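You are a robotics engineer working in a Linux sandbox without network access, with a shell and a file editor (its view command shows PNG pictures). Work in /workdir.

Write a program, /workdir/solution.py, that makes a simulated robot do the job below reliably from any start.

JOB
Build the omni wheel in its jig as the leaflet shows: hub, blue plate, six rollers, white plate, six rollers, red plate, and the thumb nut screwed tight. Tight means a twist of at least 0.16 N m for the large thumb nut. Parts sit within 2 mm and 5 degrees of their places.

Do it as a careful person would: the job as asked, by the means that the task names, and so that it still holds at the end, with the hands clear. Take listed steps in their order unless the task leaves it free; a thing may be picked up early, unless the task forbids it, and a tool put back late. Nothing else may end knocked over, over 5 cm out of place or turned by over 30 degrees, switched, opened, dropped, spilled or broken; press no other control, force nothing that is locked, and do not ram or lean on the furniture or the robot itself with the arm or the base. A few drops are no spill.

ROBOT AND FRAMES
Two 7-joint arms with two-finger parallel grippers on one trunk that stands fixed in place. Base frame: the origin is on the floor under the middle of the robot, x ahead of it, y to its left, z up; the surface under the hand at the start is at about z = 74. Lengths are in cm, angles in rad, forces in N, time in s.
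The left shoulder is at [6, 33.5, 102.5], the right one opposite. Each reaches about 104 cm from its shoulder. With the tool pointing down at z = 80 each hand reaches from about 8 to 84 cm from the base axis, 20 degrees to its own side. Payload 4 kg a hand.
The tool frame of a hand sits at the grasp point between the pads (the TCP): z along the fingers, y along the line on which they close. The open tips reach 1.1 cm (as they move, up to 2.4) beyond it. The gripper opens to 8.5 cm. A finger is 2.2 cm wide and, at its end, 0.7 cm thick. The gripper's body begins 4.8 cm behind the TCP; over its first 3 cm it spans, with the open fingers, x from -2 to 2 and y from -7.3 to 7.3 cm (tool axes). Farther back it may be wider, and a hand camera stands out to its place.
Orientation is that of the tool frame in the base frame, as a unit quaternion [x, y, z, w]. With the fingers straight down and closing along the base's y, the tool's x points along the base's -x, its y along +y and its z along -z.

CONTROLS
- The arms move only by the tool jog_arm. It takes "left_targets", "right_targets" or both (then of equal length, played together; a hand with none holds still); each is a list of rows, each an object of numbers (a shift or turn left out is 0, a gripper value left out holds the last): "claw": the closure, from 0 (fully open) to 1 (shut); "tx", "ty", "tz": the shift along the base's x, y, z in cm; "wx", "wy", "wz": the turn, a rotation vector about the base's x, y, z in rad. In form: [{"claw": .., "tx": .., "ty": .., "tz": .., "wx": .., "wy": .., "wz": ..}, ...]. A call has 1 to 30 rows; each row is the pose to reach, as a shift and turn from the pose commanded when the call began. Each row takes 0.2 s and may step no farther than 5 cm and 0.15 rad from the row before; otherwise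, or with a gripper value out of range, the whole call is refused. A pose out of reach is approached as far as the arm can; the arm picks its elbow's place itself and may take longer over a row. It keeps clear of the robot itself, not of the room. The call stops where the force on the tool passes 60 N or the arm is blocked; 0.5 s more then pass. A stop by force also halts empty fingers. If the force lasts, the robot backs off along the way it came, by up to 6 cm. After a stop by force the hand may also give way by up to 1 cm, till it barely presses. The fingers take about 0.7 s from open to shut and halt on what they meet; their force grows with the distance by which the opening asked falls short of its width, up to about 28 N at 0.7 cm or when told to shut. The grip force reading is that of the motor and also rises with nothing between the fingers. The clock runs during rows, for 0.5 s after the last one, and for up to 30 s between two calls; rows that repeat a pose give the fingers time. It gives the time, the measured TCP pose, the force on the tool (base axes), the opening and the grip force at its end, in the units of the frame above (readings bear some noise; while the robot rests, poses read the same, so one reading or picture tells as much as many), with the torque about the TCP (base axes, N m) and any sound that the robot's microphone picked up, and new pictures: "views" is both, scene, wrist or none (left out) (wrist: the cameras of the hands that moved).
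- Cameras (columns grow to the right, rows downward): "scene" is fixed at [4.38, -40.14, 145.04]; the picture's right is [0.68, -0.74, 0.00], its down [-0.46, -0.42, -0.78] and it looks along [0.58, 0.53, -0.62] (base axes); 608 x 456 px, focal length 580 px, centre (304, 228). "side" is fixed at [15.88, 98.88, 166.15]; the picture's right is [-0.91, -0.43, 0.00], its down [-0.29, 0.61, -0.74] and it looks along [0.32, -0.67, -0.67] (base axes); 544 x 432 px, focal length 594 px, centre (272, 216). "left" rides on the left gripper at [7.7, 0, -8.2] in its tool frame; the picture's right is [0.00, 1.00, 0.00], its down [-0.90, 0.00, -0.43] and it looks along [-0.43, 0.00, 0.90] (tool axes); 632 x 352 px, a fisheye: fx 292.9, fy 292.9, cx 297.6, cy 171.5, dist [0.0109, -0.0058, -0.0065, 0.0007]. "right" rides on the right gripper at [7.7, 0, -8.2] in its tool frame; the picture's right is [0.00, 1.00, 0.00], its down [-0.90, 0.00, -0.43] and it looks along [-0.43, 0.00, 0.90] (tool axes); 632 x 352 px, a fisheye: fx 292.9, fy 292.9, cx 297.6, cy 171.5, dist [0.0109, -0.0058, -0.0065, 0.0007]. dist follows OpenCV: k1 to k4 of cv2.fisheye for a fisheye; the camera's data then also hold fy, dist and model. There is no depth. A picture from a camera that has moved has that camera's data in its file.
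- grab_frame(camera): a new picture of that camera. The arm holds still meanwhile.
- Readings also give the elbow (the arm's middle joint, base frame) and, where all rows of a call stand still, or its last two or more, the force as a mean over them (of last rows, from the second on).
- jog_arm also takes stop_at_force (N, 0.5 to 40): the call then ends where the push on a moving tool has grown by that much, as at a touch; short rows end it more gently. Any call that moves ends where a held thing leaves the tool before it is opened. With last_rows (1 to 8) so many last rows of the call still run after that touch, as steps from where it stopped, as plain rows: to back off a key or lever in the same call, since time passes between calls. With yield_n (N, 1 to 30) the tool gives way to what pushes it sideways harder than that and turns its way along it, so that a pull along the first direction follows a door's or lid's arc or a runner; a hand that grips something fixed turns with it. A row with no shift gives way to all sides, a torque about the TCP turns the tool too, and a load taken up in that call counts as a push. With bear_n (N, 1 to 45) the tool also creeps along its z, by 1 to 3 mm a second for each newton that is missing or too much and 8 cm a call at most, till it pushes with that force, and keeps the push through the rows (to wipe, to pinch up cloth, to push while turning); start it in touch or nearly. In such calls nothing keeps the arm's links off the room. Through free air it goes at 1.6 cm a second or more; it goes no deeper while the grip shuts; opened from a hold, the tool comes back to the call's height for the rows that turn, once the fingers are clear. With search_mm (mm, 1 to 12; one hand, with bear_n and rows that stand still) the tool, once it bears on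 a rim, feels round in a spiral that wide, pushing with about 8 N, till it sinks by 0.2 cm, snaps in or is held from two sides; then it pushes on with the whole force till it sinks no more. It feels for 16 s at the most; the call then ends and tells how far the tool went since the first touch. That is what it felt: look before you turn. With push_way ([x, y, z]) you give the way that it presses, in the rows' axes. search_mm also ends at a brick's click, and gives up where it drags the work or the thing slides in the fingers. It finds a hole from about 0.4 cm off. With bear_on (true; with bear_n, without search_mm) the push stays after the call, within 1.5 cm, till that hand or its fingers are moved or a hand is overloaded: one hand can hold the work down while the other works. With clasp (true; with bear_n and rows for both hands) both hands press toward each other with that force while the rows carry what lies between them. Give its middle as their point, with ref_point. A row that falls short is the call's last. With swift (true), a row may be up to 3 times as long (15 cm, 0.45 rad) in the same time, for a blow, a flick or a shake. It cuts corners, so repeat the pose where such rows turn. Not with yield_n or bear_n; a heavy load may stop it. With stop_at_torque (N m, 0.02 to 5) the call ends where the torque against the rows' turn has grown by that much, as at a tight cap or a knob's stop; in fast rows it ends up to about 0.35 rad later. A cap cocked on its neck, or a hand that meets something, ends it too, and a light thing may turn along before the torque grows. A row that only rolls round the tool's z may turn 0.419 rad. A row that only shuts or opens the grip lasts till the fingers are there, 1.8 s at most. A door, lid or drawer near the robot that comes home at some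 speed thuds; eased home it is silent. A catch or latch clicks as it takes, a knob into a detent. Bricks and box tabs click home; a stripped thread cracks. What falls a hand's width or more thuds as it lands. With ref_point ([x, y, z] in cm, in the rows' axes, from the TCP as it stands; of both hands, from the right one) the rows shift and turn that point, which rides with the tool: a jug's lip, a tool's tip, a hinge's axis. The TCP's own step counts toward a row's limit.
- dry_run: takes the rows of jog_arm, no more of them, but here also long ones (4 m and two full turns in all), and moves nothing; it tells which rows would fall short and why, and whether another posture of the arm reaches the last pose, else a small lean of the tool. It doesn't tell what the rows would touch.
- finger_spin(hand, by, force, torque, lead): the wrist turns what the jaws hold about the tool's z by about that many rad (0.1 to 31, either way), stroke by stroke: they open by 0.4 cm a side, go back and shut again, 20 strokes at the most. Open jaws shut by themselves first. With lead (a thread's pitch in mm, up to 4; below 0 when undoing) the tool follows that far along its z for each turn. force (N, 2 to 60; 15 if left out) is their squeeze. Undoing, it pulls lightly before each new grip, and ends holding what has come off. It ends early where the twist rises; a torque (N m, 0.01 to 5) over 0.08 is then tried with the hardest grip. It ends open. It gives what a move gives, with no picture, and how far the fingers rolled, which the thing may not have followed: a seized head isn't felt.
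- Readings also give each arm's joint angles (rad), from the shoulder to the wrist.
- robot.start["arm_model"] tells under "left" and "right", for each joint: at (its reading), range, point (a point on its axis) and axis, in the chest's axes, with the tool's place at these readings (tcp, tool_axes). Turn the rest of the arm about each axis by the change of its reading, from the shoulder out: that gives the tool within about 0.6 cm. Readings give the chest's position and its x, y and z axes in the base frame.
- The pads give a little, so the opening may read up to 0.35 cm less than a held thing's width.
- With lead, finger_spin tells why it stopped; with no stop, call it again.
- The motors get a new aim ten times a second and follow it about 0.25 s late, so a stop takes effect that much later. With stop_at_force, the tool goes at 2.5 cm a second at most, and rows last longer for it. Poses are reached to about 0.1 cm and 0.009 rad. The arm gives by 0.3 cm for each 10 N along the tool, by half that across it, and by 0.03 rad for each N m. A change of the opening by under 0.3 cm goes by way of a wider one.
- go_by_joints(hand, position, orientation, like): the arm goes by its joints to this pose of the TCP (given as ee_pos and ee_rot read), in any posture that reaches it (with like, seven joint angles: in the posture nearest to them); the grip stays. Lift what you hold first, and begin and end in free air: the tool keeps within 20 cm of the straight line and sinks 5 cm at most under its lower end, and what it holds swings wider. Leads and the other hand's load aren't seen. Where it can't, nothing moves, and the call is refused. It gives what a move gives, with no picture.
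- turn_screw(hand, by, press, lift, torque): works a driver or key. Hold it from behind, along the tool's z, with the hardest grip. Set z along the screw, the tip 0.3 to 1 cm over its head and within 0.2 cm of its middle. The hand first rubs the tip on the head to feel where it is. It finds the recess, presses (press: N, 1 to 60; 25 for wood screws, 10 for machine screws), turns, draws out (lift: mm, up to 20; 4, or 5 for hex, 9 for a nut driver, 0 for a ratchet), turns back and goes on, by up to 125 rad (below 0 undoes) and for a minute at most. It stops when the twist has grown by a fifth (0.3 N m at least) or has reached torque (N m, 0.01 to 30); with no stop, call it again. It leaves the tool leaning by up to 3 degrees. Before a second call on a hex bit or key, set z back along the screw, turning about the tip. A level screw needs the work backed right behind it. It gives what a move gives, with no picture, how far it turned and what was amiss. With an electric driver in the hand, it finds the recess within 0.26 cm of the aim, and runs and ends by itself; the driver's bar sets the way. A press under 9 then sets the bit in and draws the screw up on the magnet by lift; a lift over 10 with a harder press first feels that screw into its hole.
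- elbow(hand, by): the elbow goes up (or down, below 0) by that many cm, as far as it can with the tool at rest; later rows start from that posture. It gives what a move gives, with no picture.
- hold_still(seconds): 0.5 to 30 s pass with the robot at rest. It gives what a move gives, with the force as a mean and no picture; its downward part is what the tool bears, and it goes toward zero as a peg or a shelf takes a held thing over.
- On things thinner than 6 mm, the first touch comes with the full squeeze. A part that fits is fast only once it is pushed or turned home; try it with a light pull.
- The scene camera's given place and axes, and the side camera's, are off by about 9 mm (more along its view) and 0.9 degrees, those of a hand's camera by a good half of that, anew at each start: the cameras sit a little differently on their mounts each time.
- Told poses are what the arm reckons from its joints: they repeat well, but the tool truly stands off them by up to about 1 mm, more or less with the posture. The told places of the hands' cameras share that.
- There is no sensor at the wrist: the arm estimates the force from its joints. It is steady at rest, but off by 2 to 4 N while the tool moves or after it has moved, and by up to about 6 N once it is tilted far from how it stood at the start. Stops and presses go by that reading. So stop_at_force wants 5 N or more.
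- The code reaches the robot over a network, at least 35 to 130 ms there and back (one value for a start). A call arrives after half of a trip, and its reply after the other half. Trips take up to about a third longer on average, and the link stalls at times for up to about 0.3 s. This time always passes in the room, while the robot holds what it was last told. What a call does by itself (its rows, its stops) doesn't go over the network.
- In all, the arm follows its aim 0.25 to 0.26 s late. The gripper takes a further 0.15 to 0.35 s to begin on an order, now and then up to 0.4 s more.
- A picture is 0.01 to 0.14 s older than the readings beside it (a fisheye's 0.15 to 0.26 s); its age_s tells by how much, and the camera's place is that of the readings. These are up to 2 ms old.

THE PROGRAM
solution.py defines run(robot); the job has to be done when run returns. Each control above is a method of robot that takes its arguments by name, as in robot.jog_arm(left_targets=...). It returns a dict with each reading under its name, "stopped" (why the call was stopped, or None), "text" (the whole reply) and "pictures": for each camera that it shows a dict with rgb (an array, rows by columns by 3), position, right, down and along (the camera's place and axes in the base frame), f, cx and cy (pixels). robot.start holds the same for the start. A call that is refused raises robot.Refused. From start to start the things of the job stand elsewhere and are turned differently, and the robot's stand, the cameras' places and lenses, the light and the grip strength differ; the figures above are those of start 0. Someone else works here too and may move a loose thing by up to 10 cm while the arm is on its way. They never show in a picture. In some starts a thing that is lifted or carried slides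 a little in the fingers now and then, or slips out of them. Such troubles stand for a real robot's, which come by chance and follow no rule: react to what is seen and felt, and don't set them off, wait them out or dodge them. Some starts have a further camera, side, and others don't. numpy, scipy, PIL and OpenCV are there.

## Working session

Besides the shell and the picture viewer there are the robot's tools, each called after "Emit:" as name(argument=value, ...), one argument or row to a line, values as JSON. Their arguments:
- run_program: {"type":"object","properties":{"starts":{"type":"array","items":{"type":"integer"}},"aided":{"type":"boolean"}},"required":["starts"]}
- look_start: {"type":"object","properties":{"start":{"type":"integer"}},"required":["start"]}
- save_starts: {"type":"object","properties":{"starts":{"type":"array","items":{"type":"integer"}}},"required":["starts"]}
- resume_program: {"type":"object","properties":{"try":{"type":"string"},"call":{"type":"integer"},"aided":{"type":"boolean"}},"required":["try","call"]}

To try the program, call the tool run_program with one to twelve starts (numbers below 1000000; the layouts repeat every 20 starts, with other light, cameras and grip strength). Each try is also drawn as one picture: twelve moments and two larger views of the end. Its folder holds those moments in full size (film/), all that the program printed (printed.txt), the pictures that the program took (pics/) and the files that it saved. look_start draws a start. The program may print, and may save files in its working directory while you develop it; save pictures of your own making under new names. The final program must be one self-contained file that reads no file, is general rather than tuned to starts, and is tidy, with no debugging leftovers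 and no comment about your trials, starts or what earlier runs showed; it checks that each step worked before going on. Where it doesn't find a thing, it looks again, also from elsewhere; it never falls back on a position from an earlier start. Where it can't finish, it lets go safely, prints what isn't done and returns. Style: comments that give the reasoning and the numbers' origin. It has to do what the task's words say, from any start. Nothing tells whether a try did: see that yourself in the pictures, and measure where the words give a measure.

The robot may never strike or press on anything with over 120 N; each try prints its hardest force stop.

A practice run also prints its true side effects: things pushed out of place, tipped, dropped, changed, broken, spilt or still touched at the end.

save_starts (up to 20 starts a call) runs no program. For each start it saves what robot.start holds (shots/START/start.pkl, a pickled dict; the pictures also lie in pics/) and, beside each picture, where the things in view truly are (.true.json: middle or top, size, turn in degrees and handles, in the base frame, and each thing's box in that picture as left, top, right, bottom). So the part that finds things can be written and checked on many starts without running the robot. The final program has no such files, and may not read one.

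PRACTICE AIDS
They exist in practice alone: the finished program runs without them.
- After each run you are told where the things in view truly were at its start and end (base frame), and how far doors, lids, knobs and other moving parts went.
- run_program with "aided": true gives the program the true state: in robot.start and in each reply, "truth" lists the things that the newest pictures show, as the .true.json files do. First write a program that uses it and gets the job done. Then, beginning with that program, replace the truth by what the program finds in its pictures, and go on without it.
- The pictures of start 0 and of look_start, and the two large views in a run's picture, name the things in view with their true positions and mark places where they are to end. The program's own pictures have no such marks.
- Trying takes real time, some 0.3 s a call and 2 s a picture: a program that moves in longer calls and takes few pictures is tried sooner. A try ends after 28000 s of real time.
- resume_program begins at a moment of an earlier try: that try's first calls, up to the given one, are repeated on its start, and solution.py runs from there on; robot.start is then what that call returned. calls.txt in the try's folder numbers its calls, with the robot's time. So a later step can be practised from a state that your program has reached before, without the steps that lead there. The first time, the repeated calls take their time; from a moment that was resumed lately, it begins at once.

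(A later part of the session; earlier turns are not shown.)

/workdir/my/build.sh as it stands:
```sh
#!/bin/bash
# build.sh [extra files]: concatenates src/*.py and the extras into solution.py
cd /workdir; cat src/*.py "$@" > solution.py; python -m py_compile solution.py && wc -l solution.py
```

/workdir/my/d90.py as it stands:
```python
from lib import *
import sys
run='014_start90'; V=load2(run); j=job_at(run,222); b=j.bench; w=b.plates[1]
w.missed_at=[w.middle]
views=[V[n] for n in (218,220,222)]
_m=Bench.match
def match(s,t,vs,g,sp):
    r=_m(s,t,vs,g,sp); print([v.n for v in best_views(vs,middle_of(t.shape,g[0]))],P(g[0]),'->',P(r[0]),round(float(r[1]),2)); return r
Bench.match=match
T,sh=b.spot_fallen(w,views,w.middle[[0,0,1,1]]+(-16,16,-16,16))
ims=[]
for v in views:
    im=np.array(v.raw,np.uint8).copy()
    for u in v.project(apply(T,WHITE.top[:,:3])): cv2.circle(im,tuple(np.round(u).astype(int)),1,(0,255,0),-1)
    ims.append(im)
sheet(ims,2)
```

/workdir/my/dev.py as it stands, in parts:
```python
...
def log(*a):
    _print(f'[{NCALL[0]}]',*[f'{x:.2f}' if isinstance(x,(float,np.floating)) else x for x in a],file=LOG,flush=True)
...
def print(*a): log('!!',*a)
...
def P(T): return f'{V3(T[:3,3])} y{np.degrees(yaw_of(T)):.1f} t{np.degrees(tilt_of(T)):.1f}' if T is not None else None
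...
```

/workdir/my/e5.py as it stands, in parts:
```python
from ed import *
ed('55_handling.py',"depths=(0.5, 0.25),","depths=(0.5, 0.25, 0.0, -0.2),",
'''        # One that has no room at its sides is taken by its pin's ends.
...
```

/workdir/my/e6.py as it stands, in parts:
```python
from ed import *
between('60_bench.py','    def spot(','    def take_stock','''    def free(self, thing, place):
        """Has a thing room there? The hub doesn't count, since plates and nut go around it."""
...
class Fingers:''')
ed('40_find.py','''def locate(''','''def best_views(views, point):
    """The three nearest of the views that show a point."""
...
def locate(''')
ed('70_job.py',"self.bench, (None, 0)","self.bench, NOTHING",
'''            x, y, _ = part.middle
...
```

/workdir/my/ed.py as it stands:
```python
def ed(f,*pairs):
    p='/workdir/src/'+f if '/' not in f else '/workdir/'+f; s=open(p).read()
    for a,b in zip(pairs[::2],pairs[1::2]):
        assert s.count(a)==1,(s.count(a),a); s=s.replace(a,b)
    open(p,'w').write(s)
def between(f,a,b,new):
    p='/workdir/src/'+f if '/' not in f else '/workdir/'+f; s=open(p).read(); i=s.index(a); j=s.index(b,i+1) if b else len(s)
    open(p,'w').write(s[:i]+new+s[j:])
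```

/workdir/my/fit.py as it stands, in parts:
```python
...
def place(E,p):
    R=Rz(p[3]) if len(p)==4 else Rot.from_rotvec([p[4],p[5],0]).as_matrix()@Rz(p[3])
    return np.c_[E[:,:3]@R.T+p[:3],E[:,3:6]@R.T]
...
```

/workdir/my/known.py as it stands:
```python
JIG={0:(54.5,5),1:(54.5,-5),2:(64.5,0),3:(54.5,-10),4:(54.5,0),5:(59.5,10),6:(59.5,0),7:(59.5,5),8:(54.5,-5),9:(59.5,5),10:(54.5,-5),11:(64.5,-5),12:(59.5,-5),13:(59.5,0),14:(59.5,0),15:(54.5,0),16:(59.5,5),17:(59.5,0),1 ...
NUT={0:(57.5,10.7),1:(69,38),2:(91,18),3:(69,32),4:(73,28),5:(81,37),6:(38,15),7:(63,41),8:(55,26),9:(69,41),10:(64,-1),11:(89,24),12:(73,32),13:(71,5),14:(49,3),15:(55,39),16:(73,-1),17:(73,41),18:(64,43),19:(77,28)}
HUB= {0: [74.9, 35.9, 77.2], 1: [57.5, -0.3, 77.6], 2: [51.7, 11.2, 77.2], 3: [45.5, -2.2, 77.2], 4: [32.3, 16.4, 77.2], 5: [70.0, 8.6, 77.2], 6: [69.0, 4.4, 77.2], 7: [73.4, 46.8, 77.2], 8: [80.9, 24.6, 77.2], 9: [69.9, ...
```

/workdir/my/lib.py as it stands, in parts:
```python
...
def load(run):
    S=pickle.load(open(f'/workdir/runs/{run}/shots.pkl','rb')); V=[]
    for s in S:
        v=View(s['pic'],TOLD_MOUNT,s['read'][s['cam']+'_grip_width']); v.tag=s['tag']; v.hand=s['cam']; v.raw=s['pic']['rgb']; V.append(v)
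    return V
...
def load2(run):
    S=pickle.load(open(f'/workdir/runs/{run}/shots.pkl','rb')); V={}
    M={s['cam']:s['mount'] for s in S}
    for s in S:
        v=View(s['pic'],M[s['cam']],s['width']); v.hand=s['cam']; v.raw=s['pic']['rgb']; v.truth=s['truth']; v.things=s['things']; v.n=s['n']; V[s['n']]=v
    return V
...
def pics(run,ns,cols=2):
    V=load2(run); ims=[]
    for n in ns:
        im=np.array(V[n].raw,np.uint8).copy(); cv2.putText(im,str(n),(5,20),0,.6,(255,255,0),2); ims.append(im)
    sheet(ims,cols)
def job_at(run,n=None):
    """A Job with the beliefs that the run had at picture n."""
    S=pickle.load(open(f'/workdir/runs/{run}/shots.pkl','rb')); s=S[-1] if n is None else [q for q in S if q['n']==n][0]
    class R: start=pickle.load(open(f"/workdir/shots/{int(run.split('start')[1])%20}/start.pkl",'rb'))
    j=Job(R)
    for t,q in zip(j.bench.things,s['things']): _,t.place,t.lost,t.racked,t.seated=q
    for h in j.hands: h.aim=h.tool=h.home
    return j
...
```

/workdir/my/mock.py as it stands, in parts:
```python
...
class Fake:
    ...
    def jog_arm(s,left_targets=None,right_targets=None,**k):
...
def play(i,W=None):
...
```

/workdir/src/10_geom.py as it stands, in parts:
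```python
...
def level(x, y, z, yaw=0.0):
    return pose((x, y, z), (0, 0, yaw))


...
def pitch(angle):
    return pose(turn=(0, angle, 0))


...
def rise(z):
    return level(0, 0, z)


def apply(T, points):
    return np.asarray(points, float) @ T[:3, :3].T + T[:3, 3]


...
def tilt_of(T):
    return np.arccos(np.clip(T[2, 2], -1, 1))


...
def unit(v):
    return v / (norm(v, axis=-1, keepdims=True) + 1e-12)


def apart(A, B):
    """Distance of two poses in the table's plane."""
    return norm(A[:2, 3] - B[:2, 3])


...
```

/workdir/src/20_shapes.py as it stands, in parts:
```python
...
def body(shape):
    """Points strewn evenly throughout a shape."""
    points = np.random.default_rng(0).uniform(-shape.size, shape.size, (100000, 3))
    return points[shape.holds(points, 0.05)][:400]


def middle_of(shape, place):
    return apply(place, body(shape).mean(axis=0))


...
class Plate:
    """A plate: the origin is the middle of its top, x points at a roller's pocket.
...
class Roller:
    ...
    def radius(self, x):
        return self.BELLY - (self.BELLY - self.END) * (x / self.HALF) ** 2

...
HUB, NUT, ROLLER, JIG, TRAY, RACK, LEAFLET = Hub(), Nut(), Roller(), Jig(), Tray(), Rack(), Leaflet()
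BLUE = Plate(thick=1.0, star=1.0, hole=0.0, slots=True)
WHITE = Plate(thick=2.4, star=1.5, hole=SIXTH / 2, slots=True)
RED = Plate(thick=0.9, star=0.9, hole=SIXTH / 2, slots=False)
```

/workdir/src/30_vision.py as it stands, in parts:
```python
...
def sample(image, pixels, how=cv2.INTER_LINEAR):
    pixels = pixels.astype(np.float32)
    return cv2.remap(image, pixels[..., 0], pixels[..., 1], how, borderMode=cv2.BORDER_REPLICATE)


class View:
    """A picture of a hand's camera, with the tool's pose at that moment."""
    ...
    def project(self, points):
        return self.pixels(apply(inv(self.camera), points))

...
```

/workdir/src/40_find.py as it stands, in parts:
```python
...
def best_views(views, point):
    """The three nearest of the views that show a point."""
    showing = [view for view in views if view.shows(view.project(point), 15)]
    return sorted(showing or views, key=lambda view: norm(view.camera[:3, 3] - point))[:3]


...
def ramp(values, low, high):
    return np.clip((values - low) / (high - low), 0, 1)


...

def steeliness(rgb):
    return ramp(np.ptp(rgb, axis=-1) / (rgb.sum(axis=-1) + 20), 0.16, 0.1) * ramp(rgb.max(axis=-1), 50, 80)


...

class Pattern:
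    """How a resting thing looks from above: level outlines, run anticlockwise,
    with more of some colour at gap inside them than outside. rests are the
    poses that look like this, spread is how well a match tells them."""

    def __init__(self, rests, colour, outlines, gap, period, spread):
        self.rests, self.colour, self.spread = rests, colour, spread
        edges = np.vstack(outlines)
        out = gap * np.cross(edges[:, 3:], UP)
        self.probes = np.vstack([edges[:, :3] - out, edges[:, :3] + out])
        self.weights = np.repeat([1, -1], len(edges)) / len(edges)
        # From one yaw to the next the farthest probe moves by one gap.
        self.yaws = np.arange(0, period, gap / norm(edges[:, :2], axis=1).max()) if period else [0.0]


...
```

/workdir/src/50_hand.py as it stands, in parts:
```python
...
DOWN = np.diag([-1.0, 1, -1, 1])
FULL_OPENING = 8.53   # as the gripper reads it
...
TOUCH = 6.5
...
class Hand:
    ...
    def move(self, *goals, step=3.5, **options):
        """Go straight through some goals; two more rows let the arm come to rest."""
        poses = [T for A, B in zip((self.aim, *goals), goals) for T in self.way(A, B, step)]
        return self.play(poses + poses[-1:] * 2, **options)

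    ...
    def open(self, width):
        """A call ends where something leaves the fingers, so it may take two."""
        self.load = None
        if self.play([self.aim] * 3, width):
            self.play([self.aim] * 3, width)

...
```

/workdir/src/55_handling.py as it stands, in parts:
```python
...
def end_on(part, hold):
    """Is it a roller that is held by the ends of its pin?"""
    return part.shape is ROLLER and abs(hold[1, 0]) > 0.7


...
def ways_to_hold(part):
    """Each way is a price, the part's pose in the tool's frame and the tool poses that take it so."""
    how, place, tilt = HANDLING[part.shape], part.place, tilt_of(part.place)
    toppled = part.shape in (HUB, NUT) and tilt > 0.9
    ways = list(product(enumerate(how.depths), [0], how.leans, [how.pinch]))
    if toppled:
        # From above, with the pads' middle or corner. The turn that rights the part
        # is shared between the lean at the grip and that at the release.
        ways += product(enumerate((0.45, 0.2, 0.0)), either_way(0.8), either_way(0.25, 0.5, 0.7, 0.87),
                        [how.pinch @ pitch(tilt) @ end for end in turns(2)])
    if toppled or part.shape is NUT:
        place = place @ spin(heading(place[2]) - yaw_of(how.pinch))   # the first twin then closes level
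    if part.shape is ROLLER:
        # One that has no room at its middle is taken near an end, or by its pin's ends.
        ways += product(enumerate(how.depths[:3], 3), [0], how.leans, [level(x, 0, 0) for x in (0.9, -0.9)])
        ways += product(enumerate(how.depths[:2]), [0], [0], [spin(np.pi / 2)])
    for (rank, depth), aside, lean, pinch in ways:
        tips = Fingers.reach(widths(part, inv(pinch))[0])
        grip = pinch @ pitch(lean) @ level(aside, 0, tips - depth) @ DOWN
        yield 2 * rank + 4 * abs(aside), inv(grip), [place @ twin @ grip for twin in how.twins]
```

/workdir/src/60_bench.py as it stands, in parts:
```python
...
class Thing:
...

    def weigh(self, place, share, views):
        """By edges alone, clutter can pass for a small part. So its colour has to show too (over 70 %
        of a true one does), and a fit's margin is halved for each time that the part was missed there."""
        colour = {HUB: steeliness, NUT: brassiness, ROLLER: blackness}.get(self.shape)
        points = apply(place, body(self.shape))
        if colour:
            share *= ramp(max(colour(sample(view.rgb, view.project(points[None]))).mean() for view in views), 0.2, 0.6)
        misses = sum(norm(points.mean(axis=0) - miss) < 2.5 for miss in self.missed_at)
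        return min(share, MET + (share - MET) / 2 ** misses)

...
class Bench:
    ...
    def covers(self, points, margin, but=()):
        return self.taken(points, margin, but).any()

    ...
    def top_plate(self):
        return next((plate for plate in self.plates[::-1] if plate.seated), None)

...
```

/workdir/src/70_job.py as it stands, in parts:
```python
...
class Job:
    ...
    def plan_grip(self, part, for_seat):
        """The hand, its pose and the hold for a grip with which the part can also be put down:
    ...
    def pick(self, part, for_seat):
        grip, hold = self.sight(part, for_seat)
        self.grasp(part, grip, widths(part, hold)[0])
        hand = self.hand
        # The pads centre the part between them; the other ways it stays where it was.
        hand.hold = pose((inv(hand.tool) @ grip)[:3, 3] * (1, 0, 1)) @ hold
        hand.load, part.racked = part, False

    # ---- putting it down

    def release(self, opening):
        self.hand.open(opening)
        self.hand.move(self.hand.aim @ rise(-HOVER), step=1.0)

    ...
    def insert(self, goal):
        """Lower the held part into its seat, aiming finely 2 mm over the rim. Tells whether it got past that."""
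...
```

View /workdir/my/a.png

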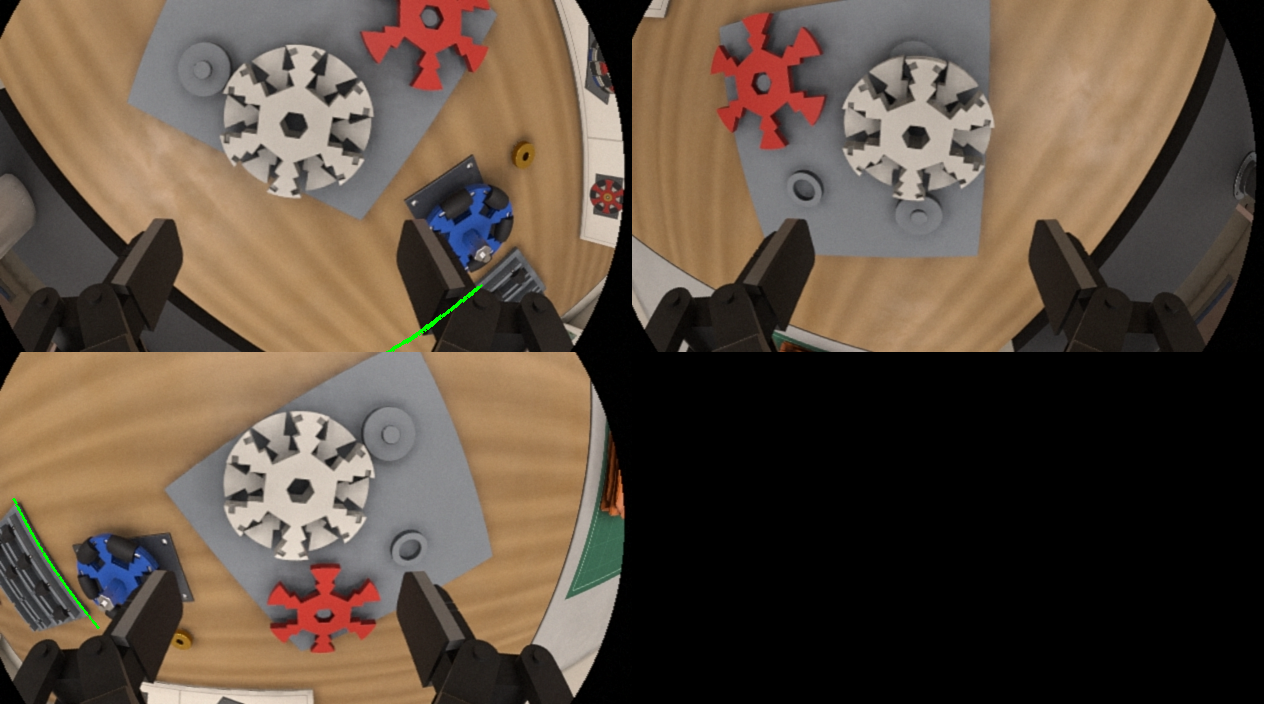

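```bash
cd /workdir; awk -F'[][]' '$2>=88 && $2<=360' runs/014_start83/log.txt | grep -v settle | grep -v '==' | cut -c1-150; cd my; python -c "
from lib import *
V=load2('014_start83'); print([n for n in V if n>90]); pics('014_start83',[96,163,187,224,254,277])"
```

```text
[89] refine roller 2 0.82 (51.27,-37.71,76.25) y113.7 t0.0 err(-0,-0,0) tt90
[89] grip right lean0 roll1.0 hold(-0.00,0.00,1.86)
[91] width 2.12
[92] DROP roller 2 16 24 (57.62,-13.01,82.11) y-61.5 t0.5
[94] !! roller 2: it slipped out of the fingers
[100] spot_fallen roller 2 True 0.85 (59.42,-12.28,75.21) y132.4 t115.9 err(0,0,-2) tt113
[100] check roller 2 False 0.85 (-3.9,2.5,-13.4)mm(58.4,-105.7,-42.6) err(-4,-2,12) tt113 twist-0.1
[100] !! roller 2: no hand can get at it
[102] refine roller 3 0.76 (47.14,-39.56,76.25) y114.4 t0.0 err(0,-1,1) tt90
[102] grip right lean0 roll4.1 hold(-0.00,0.00,1.86)
[104] width 2.12
[107] held 0.82 (-0.4,-0.0,-0.3) (0.0,-0.1,-0.2) err(0,0,-0) tt90 base 0.96
[114] insert True (0.2,0.7,7.5) lean0
[117] check roller 3 True 0.80 (0.0,0.5,0.1)mm(-0.0,-0.1,0.2) err(0,-0,0) tt90 twist0.3
[119] refine roller 4 0.78 (42.93,-41.45,76.25) y114.4 t0.0 err(0,-0,1) tt90
[119] grip right lean0 roll4.1 hold(-0.00,0.00,1.86)
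[121] width 2.12
[123] held 0.71 (-0.2,-0.1,-0.7) (0.0,-0.2,0.0) err(1,0,1) tt90 base 0.95
[126] insert True (-0.2,-0.1,9.1) lean0
[129] check roller 4 True 0.85 (-0.1,-0.0,0.3)mm(-0.0,-0.3,-0.4) err(1,-0,-0) tt90 twist0.3
[131] refine roller 5 0.84 (53.14,-30.37,76.25) y113.8 t0.0 err(0,-1,0) tt90
[131] grip right lean0 roll4.3 hold(-0.00,0.00,1.86)
[133] width 2.12
[135] held 0.83 (-0.3,-0.0,-0.2) (0.0,-0.1,-0.3) err(1,-0,0) tt90 base 0.93
[140] insert True (-0.1,-0.1,8.7) lean0
[143] check roller 5 True 0.78 (-0.2,0.3,0.0)mm(0.0,-0.1,-0.5) err(0,0,0) tt90 twist0.3
[145] refine roller 6 0.81 (48.92,-32.21,76.25) y114.0 t0.0 err(0,-0,1) tt90
[145] grip right lean0 roll4.3 hold(-0.00,0.00,1.86)
[147] width 2.12
[149] held 0.76 (-0.2,-0.1,-0.5) (-0.0,-0.1,-0.0) err(1,-1,0) tt90 base 0.93
[154] insert True (-0.0,-0.2,9.1) lean0
[157] check roller 6 True 0.86 (0.1,0.1,0.1)mm(-0.0,-0.2,-0.4) err(1,-1,-0) tt90 twist0.3
[159] refine roller 7 0.78 (44.71,-34.08,76.25) y114.0 t0.0 err(0,-1,0) tt90
[159] grip right lean0 roll4.3 hold(-0.00,0.00,2.11)
[161] width 2.12
[163] held 0.35 (0.2,0.1,-0.7) (-0.0,-0.2,0.1) err(0,-1,1) tt90 base 0.88
[167]    > jog_arm stopped in row 8 (right hand): FORCE
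[167] insert False (0.5,1.4,11.8) lean6
[169] held 0.60 (-0.0,0.0,-0.0) (0.0,-0.2,-0.1) err(0,-0,0) tt90 base 0.90
[172] held 0.80 (0.9,-0.1,1.8) (-0.0,0.6,0.3) err(1,1,1) tt89 base 0.94
[175]    > jog_arm stopped in row 7 (right hand): FORCE
[175] insert False (0.4,0.0,12.5) lean0
[177] held 0.68 (-0.2,-0.2,0.3) (-0.0,0.0,-0.3) err(1,-0,2) tt90 base 0.90
[185]    > jog_arm stopped in row 8 (right hand): FORCE
[185] insert False (-0.2,-0.6,12.3) lean0
[187] held 0.20 (-0.2,-0.1,0.2) (-0.0,0.0,-0.3) err(-0,0,1) tt90 base 0.88
[192]    > jog_arm stopped in row 6 (right hand): FORCE
[192] insert False (0.7,0.5,12.1) lean0
[194] held 0.72 (0.1,-0.0,-0.0) (-0.0,-0.2,-0.2) err(1,1,1) tt90 base 0.88
[200]    > jog_arm stopped in row 7 (right hand): FORCE
[200] insert False (0.5,0.4,12.0) lean0
[202]    > jog_arm stopped in row 9 (right hand): FORCE
[204] aside (36.53,-10.16,81.43) y-90.9 t0.3
[208] refine roller 7 0.98 (36.51,-10.13,75.06) y-90.9 t4.0 err(0,-0,-0) tt87
[208] grip right lean2 roll2.3 hold(0.00,0.00,2.11)
[210] width 2.12
[212] held 0.71 (0.4,0.0,-0.6) (-0.0,-0.3,-0.2) err(1,-0,1) tt90 base 0.91
[219] insert False (0.9,0.8,11.2) lean8
[221] held 0.69 (-0.1,0.0,0.1) (0.0,-0.0,0.1) err(1,-0,0) tt90 base 0.89
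[224] held 0.49 (-0.1,-0.0,0.1) (0.0,0.0,0.1) err(1,-1,1) tt90 base 0.94
[233] insert True (-0.2,-0.2,10.7) lean8
[236] !! roller 7: it does not show in its seat
[242] spot_fallen roller 7 True 0.70 (59.42,-12.57,77.23) y59.1 t163.8 err(0,-1,-2) tt104
[242] check roller 7 False 0.70 (1.5,3.3,7.2)mm(-5.2,-166.1,13.5) err(-2,2,-9) tt104 twist3.5
[246] refine roller 7 0.75 (59.43,-12.52,77.53) y58.2 t14.8 err(0,-0,1) tt104
[246] grip right lean9 roll2.3 hold(0.00,0.00,2.11)
[248] width 2.16
[250] held 0.68 (-0.5,0.2,-0.0) (-0.1,0.0,-0.5) err(0,1,0) tt90 base 0.90
[252]    > jog_arm stopped in row 10 (right hand): FORCE
[252] insert False (0.7,0.8,11.0) lean6
[254] held 0.28 (0.4,-0.1,-0.5) (-0.0,-0.1,-0.2) err(1,1,1) tt90 base 0.92
[254] SKEW roller 7
[262]    > jog_arm stopped in row 7 (right hand): FORCE
[262] insert False (0.6,0.0,11.4) lean6
[265] check roller 7 False 0.64 (0.4,0.4,11.4)mm(0.0,-0.1,0.2) err(1,1,-10) tt86 twist3.3
[265] !! roller 7: it does not show in its seat
[271] spot_fallen roller 7 True 0.77 (48.38,-25.91,75.52) y-66.4 t57.6 err(20,8,-7) tt90
[271] check roller 7 False 0.77 (169.9,-35.9,-9.6)mm(-48.9,-32.9,40.9) err(1,1,-10) tt86 twist3.3
[271] !! roller 7: no hand can get at it
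[273] refine roller 8 0.85 (40.47,-35.91,76.25) y113.5 t0.0 err(-0,-0,0) tt90
[273] grip right lean0 roll1.1 hold(-0.00,0.00,2.36)
[275] width 2.12
[277] held 0.29 (0.1,-0.1,-0.9) (0.0,-0.3,-0.2) err(1,-0,-0) tt90 base 0.90
[278]    > jog_arm stopped in row 3 (right hand): FORCE
[278] insert False (-0.4,-2.4,29.2) lean0
[280] held 0.71 (0.4,0.0,-0.4) (-0.0,-0.1,0.1) err(1,1,1) tt90 base 0.88
[281]    > jog_arm stopped in row 3 (right hand): FORCE
[281] insert False (0.2,1.0,28.2) lean0
[283] held 0.76 (-0.2,-0.1,0.2) (0.0,0.1,-0.2) err(1,0,1) tt91 base 0.87
[283] SKEW roller 8
[284]    > jog_arm stopped in row 3 (right hand): FORCE
[284] insert False (-0.7,-1.2,27.6) lean0
[287] !! roller 8: it does not show in its seat
[293] spot_fallen roller 8 True 0.86 (57.38,-11.49,77.62) y-108.2 t61.5 err(-0,0,-1) tt89
[293] check roller 8 False 0.86 (1.9,-19.5,11.4)mm(61.5,3.2,6.5) err(-6,4,-6) tt99 twist4.6
[297] refine roller 8 0.74 (57.38,-11.53,77.83) y-107.3 t1.3 err(-0,-0,1) tt89
[297] grip right lean11 roll5.3 hold(-0.00,0.00,2.11)
[298]    > jog_arm stopped in row 10 (right hand): FORCE
[300] !! roller 8: the grip missed
[306] spot_fallen roller 8 True 0.66 (57.42,-11.50,77.61) y-107.9 t173.2 err(0,-0,-1) tt89
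[306] check roller 8 False 0.66 (1.8,-19.1,11.4)mm(-172.8,-10.9,0.2) err(-6,4,-6) tt100 twist4.6
[310] refine roller 8 0.79 (57.44,-11.44,77.83) y-109.2 t0.6 err(0,1,1) tt89
[310] grip right lean6 roll2.2 hold(-0.00,0.00,2.11)
[311]    > jog_arm stopped in row 8 (right hand): FORCE
[313] !! roller 8: the grip missed
[319] spot_fallen roller 8 True 0.58 (57.40,-11.48,77.58) y-108.5 t11.6 err(0,0,-1) tt89
[335] spot leaflet True 0.98 (66.16,-22.79,73.88) y-3.9 t0.5 
[335] spot rack True 0.92 (46.82,-33.03,76.23) y113.8 t0.1 
[335] spot white plate True 0.89 (54.52,21.94,78.52) y-0.2 t0.2 err(0,-1,1) tt0
[335] spot red plate True 0.82 (67.49,8.27,76.98) y-0.3 t0.6 err(-0,-0,1) tt0
[335] spot tray True 0.92 (60.70,15.14,75.04) y89.7 t0.1 
[335] spot thumb nut True 0.88 (70.83,32.82,75.36) y-0.0 t0.4 
[335] survey [np.float64(0.96), np.float64(0.97)]
[335] spot_fallen roller 8 True 0.91 (54.38,-14.77,77.52) y35.8 t99.8 err(-6,3,10) tt90
[335] check roller 8 False 0.91 (44.3,-32.8,10.4)mm(10.2,-106.8,61.7) err(-6,5,-6) tt100 twist4.6
[339] refine roller 8 0.34 (55.20,-14.85,77.64) y45.0 t47.1 err(-6,3,10) tt90
[339] !! roller 8: it is not where it was
[346] spot_fallen roller 8 True 0.87 (37.91,-30.54,76.11) y112.3 t1.4 err(-1,-1,-1) tt90
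[346] check roller 8 False 0.87 (-257.0,115.1,-3.6)mm(0.6,-1.3,47.4) err(-6,5,-6) tt100 twist4.6
[350] refine roller 8 0.86 (38.08,-30.48,76.25) y113.3 t1.1 err(1,-1,0) tt90
[350] grip right lean6 roll4.5 hold(-0.00,0.00,2.11)
[352] width 2.12
[354] held 0.69 (0.1,0.1,-1.0) (0.0,-0.2,0.1) err(-0,-1,1) tt90 base 0.81
[355]    > jog_arm stopped in row 4 (right hand): FORCE
[355] insert False (-0.3,2.6,26.7) lean6
[357] held 0.73 (0.2,0.0,-0.3) (0.0,0.0,-0.1) err(-0,-1,1) tt90 base 0.86
[358]    > jog_arm stopped in row 3 (right hand): FORCE
[358] insert False (-0.2,0.0,26.0) lean6
[360] held 0.78 (-0.1,0.1,-0.0) (0.0,0.1,-0.0) err(0,-1,1) tt90 base 0.81
[96, 98, 100, 102, 107, 117, 119, 123, 129, 131, 135, 143, 145, 149, 157, 159, 163, 169, 172, 177, 187, 194, 206, 208, 212, 221, 224, 236, 238, 240, 242, 244, 246, 250, 254, 265, 267, 269, 271, 273, 277, 280, 283, 287, 289, 291, 293, 295, 297, 302, 304, 306, 308, 310, 315, 317, 319, 322, 324, 326, 329, 331, 333, 335, 337, 339, 342, 344, 346, 348, 350, 354, 357, 360, 363, 366, 369, 376, 378, 382, 385, 388, 391, 394, 397, 404, 406, 410, 413, 416, 419, 422, 425, 432, 434]
```

View /workdir/my/a.png

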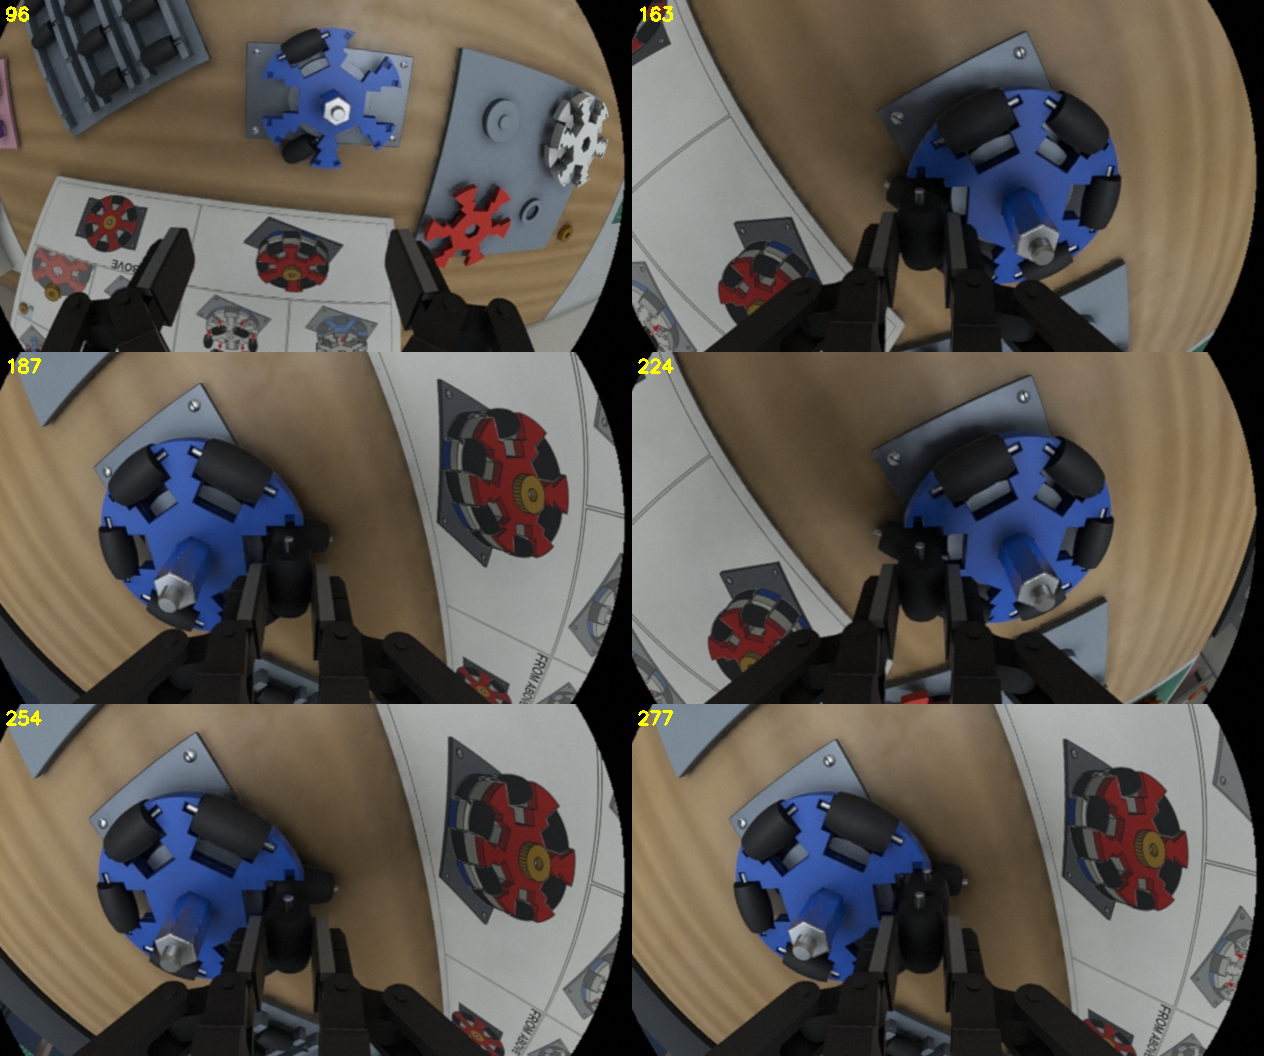

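```bash
cd /workdir/my; cat p2.py | head -40; cat ed.py; cat > p3.py <<'E'
# rollers at rest under/near the blue plate: is there a grip?
from lib import *
import sys,time
run='014_start83'; j=job_at(run,100); b=j.bench; r=b.rollers[1]; r.lost=False; r.racked=False
rng=np.random.default_rng(1)
x=np.linspace(-1.61,1.61,13); a=np.linspace(0,6.283,20,endpoint=False)
S=np.array([(u,ROLLER.radius(u)*np.cos(v),ROLLER.radius(u)*np.sin(v)) for u in x for v in a]+[(u,.2*np.cos(v),.2*np.sin(v)) for u in (-2.2,-1.9,1.9,2.2) for v in a[::4]])
J=b.jig.place[:3,3]; poses=[]
while len(poses)<int(sys.argv[1]):
    ang=rng.uniform(0,6.283); rad=rng.uniform(4.6,8); yaw=rng.uniform(-1.57,1.57); tilt=rng.choice([0,0,rng.uniform(0,.5)])
    for z in np.arange(75.09,75.8,.05):
        T=level(J[0]+rad*np.cos(ang),J[1]+rad*np.sin(ang),z,ang+yaw)@pitch(tilt)
        if not b.covers(apply(T,S),0,[r]): poses.append((rad,ang,yaw,tilt,T)); break
poses.sort(key=itemgetter(0)); poses.insert(0,(0,0,0,0,r.place))
order=list(b.rollers); bad=0
for rad,ang,yaw,tilt,T in poses:
    if rad==0: T=[s for s in pickle.load(open(f'/workdir/runs/{run}/shots.pkl','rb')) if s['n']==102][0]['things'][7][1]
    r.place=T; r.lost=False; b.rollers[:]=order; t=time.time()
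    try:
        h,g,hold=j.plan_grip(r,True); s=f'{h.side} lean{np.degrees(tilt_of(g@DOWN)):.0f} hold{hold[:3,3].round(1)} end{int(end_on(r,hold))}'
    except Trouble: s='NONE'; bad+=1
    under=b.covers(apply(rise(1.5)@T,body(ROLLER)),0,[r])
    if len(sys.argv)<3 or s=='NONE': print(f'r{rad:.1f} a{np.degrees(ang):.0f} y{np.degrees(yaw):.0f} t{np.degrees(tilt):.0f} z{T[2,3]:.2f} u{int(under)}',s,f'{time.time()-t:.1f}s')
print(bad,len(poses))
E
python p3.py 50
```

```text
from d2 import *
ims=[]
for c,b,part,views in cases(['hub','nut','plate','roller']):
    key=f"{c['run'][-2:]}:{c['name'][:1]+c['name'][-1:]}"
    if key not in sys.argv[1:]: continue
    j=job_at(c['run']); j.bench=b; part.place=FOUND[c['run'],part.name]; part.lost=part.racked=False
    C=Counter()
    for e,hold,G in ways_to_hold(part):
        env=np.vstack([Fingers(w).envelope() for w in widths(part,hold)])
        for g in G:
            if not any(h.reaches(g) for h in j.hands): continue
            p=apply(g,env); C[tuple(['table']*int(p[:,2].min()<74.1)+[t.name for t in b.known([part]) if t.shape.holds(apply(inv(t.place),p),0).any()])]+=1
    print(key,P(part.place),C.most_common(3), D(inv(b.nearest_seat(part))@part.place) if b.base_of(part) else '')
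    uv=views[1].project(part.middle+arc(part.shape.size+2.5,0,12)[:,:3]); im=crop(views[1],uv,200,0,uv[:0]); cv2.putText(im,key,(3,14),0,.5,(255,255,0),1); ims.append(im)
sheet(ims,len(ims))
def ed(f,*pairs):
    p='/workdir/src/'+f if '/' not in f else '/workdir/'+f; s=open(p).read()
    for a,b in zip(pairs[::2],pairs[1::2]):
        assert s.count(a)==1,(s.count(a),a); s=s.replace(a,b)
    open(p,'w').write(s)
def between(f,a,b,new):
    p='/workdir/src/'+f if '/' not in f else '/workdir/'+f; s=open(p).read(); i=s.index(a); j=s.index(b,i+1) if b else len(s)
    open(p,'w').write(s[:i]+new+s[j:])
r0.0 a0 y0 t0 z75.30 u0 NONE 0.7s
r5.5 a155 y27 t0 z75.49 u0 NONE 1.2s
r5.7 a30 y-44 t0 z75.49 u0 NONE 1.1s
r5.9 a31 y-31 t0 z75.49 u0 right lean29 hold[-0.   0.   2.4] end0 1.0s
r5.9 a35 y-8 t26 z75.49 u0 right lean20 hold[-0.9  0.   1.8] end0 0.8s
r6.1 a269 y-52 t0 z75.54 u0 right lean11 hold[-0.9  0.   2.4] end0 1.1s
r6.2 a147 y-5 t25 z75.49 u0 right lean14 hold[-0.9  0.   1.7] end0 1.3s
r6.3 a28 y-52 t0 z75.39 u0 right lean29 hold[-0.9  0.   2.4] end0 1.1s
r6.4 a329 y-35 t0 z75.24 u0 NONE 0.9s
r6.6 a273 y75 t0 z75.54 u0 right lean0 hold[-0.9  0.   1.9] end0 0.9s
r6.8 a347 y80 t0 z75.09 u1 right lean0 hold[-0.  -0.   1.6] end1 0.9s
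r6.8 a341 y15 t0 z75.09 u1 right lean0 hold[0.9 0.  1.9] end0 0.8s
r6.8 a267 y19 t0 z75.54 u0 right lean0 hold[-0.   0.   1.9] end0 0.3s
r6.9 a98 y77 t1 z75.54 u0 right lean1 hold[0.9 0.  1.9] end0 1.1s
r6.9 a152 y-8 t0 z75.14 u0 right lean0 hold[-0.9  0.   1.9] end0 0.9s
r6.9 a155 y-62 t0 z75.09 u1 right lean0 hold[-0.   0.   1.9] end0 0.4s
r6.9 a166 y65 t0 z75.09 u1 right lean0 hold[-0.  -0.   1.6] end1 1.0s
r7.0 a275 y-67 t0 z75.54 u0 right lean0 hold[-0.   0.   1.9] end0 0.4s
r7.1 a353 y59 t0 z75.09 u1 right lean0 hold[-0.  -0.   1.9] end1 0.8s
r7.2 a88 y-52 t0 z75.54 u0 right lean0 hold[-0.   0.   1.9] end0 0.4s
r7.3 a185 y90 t14 z75.24 u0 right lean14 hold[-0.  -0.   1.9] end1 1.0s
r7.3 a343 y31 t0 z75.09 u0 right lean0 hold[-0.9  0.   1.9] end0 0.7s
r7.3 a12 y52 t0 z75.09 u1 right lean0 hold[-0.9  0.   1.9] end0 1.2s
r7.4 a331 y69 t19 z75.39 u0 right lean9 hold[0.  0.  1.9] end0 0.6s
r7.4 a152 y-16 t0 z75.09 u0 right lean6 hold[-0.   0.   1.9] end0 0.7s
r7.4 a290 y-58 t0 z75.54 u0 right lean0 hold[0.9 0.  1.9] end0 0.7s
r7.4 a259 y-39 t6 z75.54 u0 right lean0 hold[0.9 0.  1.8] end0 1.1s
r7.5 a83 y-20 t0 z75.54 u0 right lean0 hold[-0.9  0.   1.9] end0 1.0s
r7.5 a133 y75 t0 z75.49 u0 right lean0 hold[0.9 0.  1.9] end0 1.2s
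r7.6 a335 y-66 t23 z75.44 u0 right lean23 hold[-0.   0.   1.9] end0 0.7s
r7.6 a289 y73 t0 z75.54 u0 right lean0 hold[-0.  -0.   1.6] end1 1.0s
r7.6 a288 y86 t0 z75.54 u0 right lean0 hold[-0.  -0.   1.6] end1 1.0s
r7.6 a96 y73 t1 z75.49 u0 right lean1 hold[0.9 0.  1.9] end0 1.5s
r7.7 a337 y39 t19 z75.39 u0 right lean18 hold[0.9 0.  2. ] end0 1.0s
r7.7 a34 y46 t0 z75.09 u0 right lean0 hold[-0.   0.   1.9] end0 0.4s
r7.7 a70 y85 t0 z75.54 u0 right lean0 hold[-0.  -0.   1.6] end1 1.3s
r7.7 a60 y-62 t0 z75.54 u0 right lean0 hold[-0.  -0.   1.6] end1 1.2s
r7.7 a152 y64 t0 z75.09 u0 right lean0 hold[-0.   0.   2.1] end0 0.4s
r7.7 a310 y78 t0 z75.49 u0 right lean0 hold[-0.  -0.   1.6] end1 0.9s
r7.8 a30 y22 t0 z75.09 u0 right lean6 hold[-0.   0.   1.9] end0 0.7s
r7.8 a184 y-64 t0 z75.09 u0 left lean11 hold[-0.  -0.   1.6] end1 0.9s
r7.9 a353 y40 t0 z75.09 u0 right lean0 hold[-0.9  0.   1.9] end0 0.6s
r7.9 a33 y46 t0 z75.09 u0 right lean0 hold[-0.   0.   1.9] end0 0.4s
r7.9 a290 y-63 t0 z75.54 u0 right lean0 hold[0.9 0.  1.9] end0 0.9s
r7.9 a54 y-18 t0 z75.54 u0 right lean0 hold[-0.   0.   1.9] end0 0.2s
r7.9 a208 y49 t0 z75.09 u0 right lean0 hold[0.9 0.  1.9] end0 0.9s
r7.9 a56 y74 t0 z75.54 u0 right lean0 hold[-0.  -0.   1.6] end1 1.2s
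r8.0 a138 y-17 t0 z75.09 u0 right lean0 hold[-0.   0.   2.1] end0 0.4s
r8.0 a348 y-82 t24 z75.44 u0 right lean24 hold[0.9 0.  1.9] end0 1.2s
r8.0 a124 y82 t0 z75.54 u0 right lean0 hold[-0.  -0.   1.6] end1 1.2s
r8.0 a109 y-43 t0 z75.54 u0 right lean0 hold[-0.   0.   1.9] end0 0.4s
4 51
```

```bash
cd /workdir; rm -rf src_014; cp -r src src_014; cd my; cat > e.py <<'E'
from ed import *
ed('55_handling.py','''        ways += product(enumerate(how.depths[:3], 3), [0], how.leans, [level(x, 0, 0) for x in (0.9, -0.9)])
''','''        ways += product(enumerate(how.depths[:3]), [0], how.leans, [level(x, 0, 0) for x in (0.9, -0.9, 1.9, -1.9)])
''','''        yield 2 * rank + 4 * abs(aside), inv(grip)''','''        yield 2 * rank + 4 * abs(aside) + 6 * abs(pinch[0, 3]), inv(grip)''')
ed('70_job.py','''        hand.load, part.racked = part, False
''','''        hand.load, part.racked = part, False
        blue = self.bench.plates[0]
        out = part.middle - blue.place[:3, 3]
        if blue.seated and out[2] < -BLUE.thick and norm(out) < Plate.RIM + part.shape.size:
            # What has fallen under the wheel is drawn out sideways, or it would lift the wheel.
            hand.move(level(*3.5 * unit(out[:2]), 0.2) @ hand.aim, step=0.45, stop_at_force=TOUCH)
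''')
between('60_bench.py','    def weigh(','        misses = sum','''    def weigh(self, place, share, views):
        """By edges alone, clutter can pass for a part. So its colour has to show too (over 70 % of a
        true one does), and a fit's margin is halved for each time that the part was missed there."""
        colour, points = COLOURS.get(self.shape), apply(place, body(self.shape))
        if colour:
            share *= ramp(max(colour(sample(view.rgb, view.project(points[None]))).mean() for view in views), 0.2, 0.6)
        if isinstance(self.shape, Plate) and unit((inv(place) @ views[0].camera)[:3, 3])[2] < 0.25:
            return 0   # seen edge-on, its outline would match any straight line
''')
ed('40_find.py','''class Pattern:
''','''COLOURS = {HUB: steeliness, BLUE: blueness, WHITE: steeliness, RED: redness, ROLLER: blackness, NUT: brassiness}


class Pattern:
''','''def steeliness(rgb):
''','''def steeliness(rgb):
    """Light and without a hue, like steel or the white plate."""
''')
E
python e.py; python p3.py 200 q; cat s3.py; cat > w1.py <<'E'
# colour share of true plates over all survey/search pictures
from lib import *
import os
R={}
for run in sorted(os.listdir('/workdir/runs')):
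    if run[:3]<'008' or not os.path.exists(f'/workdir/runs/{run}/shots.pkl'): continue
    try: S=pickle.load(open(f'/workdir/runs/{run}/shots.pkl','rb'))
    except Exception: continue
    if len(S)<9: continue
    M={s['cam']:s['mount'] for s in S}
    V=[View(s['pic'],M[s['cam']],s['width']) for s in S[:7]]
    for name,T,lost,*_ in S[7]['things']:
        sh={'blue plate':BLUE,'white plate':WHITE,'red plate':RED}.get(name)
        if sh and not lost:
            vs=best_views(V,middle_of(sh,T)); p=apply(T,body(sh))
            R.setdefault(name,[]).append((max(COLOURS[sh](sample(v.rgb,v.project(p[None]))).mean() for v in vs),unit((inv(T)@vs[0].camera)[:3,3])[2]))
for k,v in R.items(): print(k,len(v),np.sort(np.array(v)[:,0])[[0,1,2,len(v)//2]],np.array(v)[:,1].min())
E
python w1.py
```

```text
r5.7 a30 y-44 t0 z75.49 u0 NONE 1.7s
r7.0 a221 y-75 t0 z75.44 u1 NONE 1.8s
2 201
from s1 import *
A={}
for run in RUNS[int(sys.argv[1])::2]:
    S=survey(run); b=Bench(); t=time.time(); up=b.update; sh={}
    b.update=lambda th,p,s,*a:(sh.__setitem__(th.name[:3],s),up(th,p,s,*a))[1]
    b.take_stock(S)
    for k in sh: A.setdefault(k,[]).append(sh[k])
    q=truth(S,'hub'); print(run[-2:],f'{time.time()-t:.0f}s hub e{norm(apply(b.hub.place,(0,0,3.2))-q["centre"]):.1f} nut',None if b.nut.lost else b.nut.place[:3,3].round(1),None if b.nut.lost else round(np.degrees(tilt_of(b.nut.place))),f'{sh["thu"]:.2f}',end='; ')
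print({k:round(float(min(v)),2) for k,v in A.items()})
blue plate 62 [0.938 0.94  0.943 0.969] 0.8536216075304119
white plate 62 [0.976 0.984 0.986 0.998] 0.8205533227869387
red plate 62 [0.881 0.896 0.897 0.934] 0.8072942672383789
```

```bash
cd /workdir/my; python d90.py | awk '$NF>0.5' | sort -k1,1 | awk '{print $NF, $(NF-5), $(NF-4)}' | sort | uniq -c; cat > stress2.py <<'E'

# ---- stress: rollers dropped over the wheel
undo=lambda j:None
RNG=[]; DROPPED=Counter()
_seat=Job.seat
def seat(self):
    if not RNG: RNG.append(np.random.default_rng(int(abs(self.hands[0].mount[:3,3]).sum()*1e6)))
    h=self.hand; p=h.load; rng=RNG[0]
    if not DROPPED[p] and p.shape is ROLLER and rng.random()<(.6 if self.bench.top_plate().shape is BLUE else .25):
        DROPPED[p]+=1; play=h.play
        def drop(poses,width=None,**o):
            del h.play; near=[i for i,T in enumerate(poses[:-3]) if apart(T,self.bench.jig.place)<8.5] or [1]
            k=int(rng.choice(near))+1; play(poses[:k]); log('DROP',p.name,k,len(poses),P(p.place))
            h.robot.jog_arm(**{h.side+'_targets':[dict(claw=1-(h.width+.5)/FULL_OPENING)]*2})
            play([h.aim]*3,0); play([h.aim]*3,0); return play(poses[k:])
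        h.play=drop
    try: return _seat(self)
    finally: h.__dict__.pop('play',None)
Job.seat=seat
E
python mock.py 2>&1 | tail -5; cd ..; my/build.sh my/dev.py my/stress2.py
```

```text
      4 0.74 [46.04 16.5
      9 0.74 [46.08 16.52
      1 0.74 [46.09 16.56
      8 0.74 [46.09 16.57
      3 0.75 [46.04 16.5
15 508s calls186 pics68 cpu13
16 528s calls196 pics70 cpu14 roller 1:l0 roller 2:l0 thumb nut:l11 aside11/t0
17 511s calls187 pics68 cpu13
18 532s calls196 pics70 cpu14 thumb nut:l20 aside23/t0
19 507s calls187 pics67 cpu13 hub:r0 blue plate:r0
1862 solution.py
```

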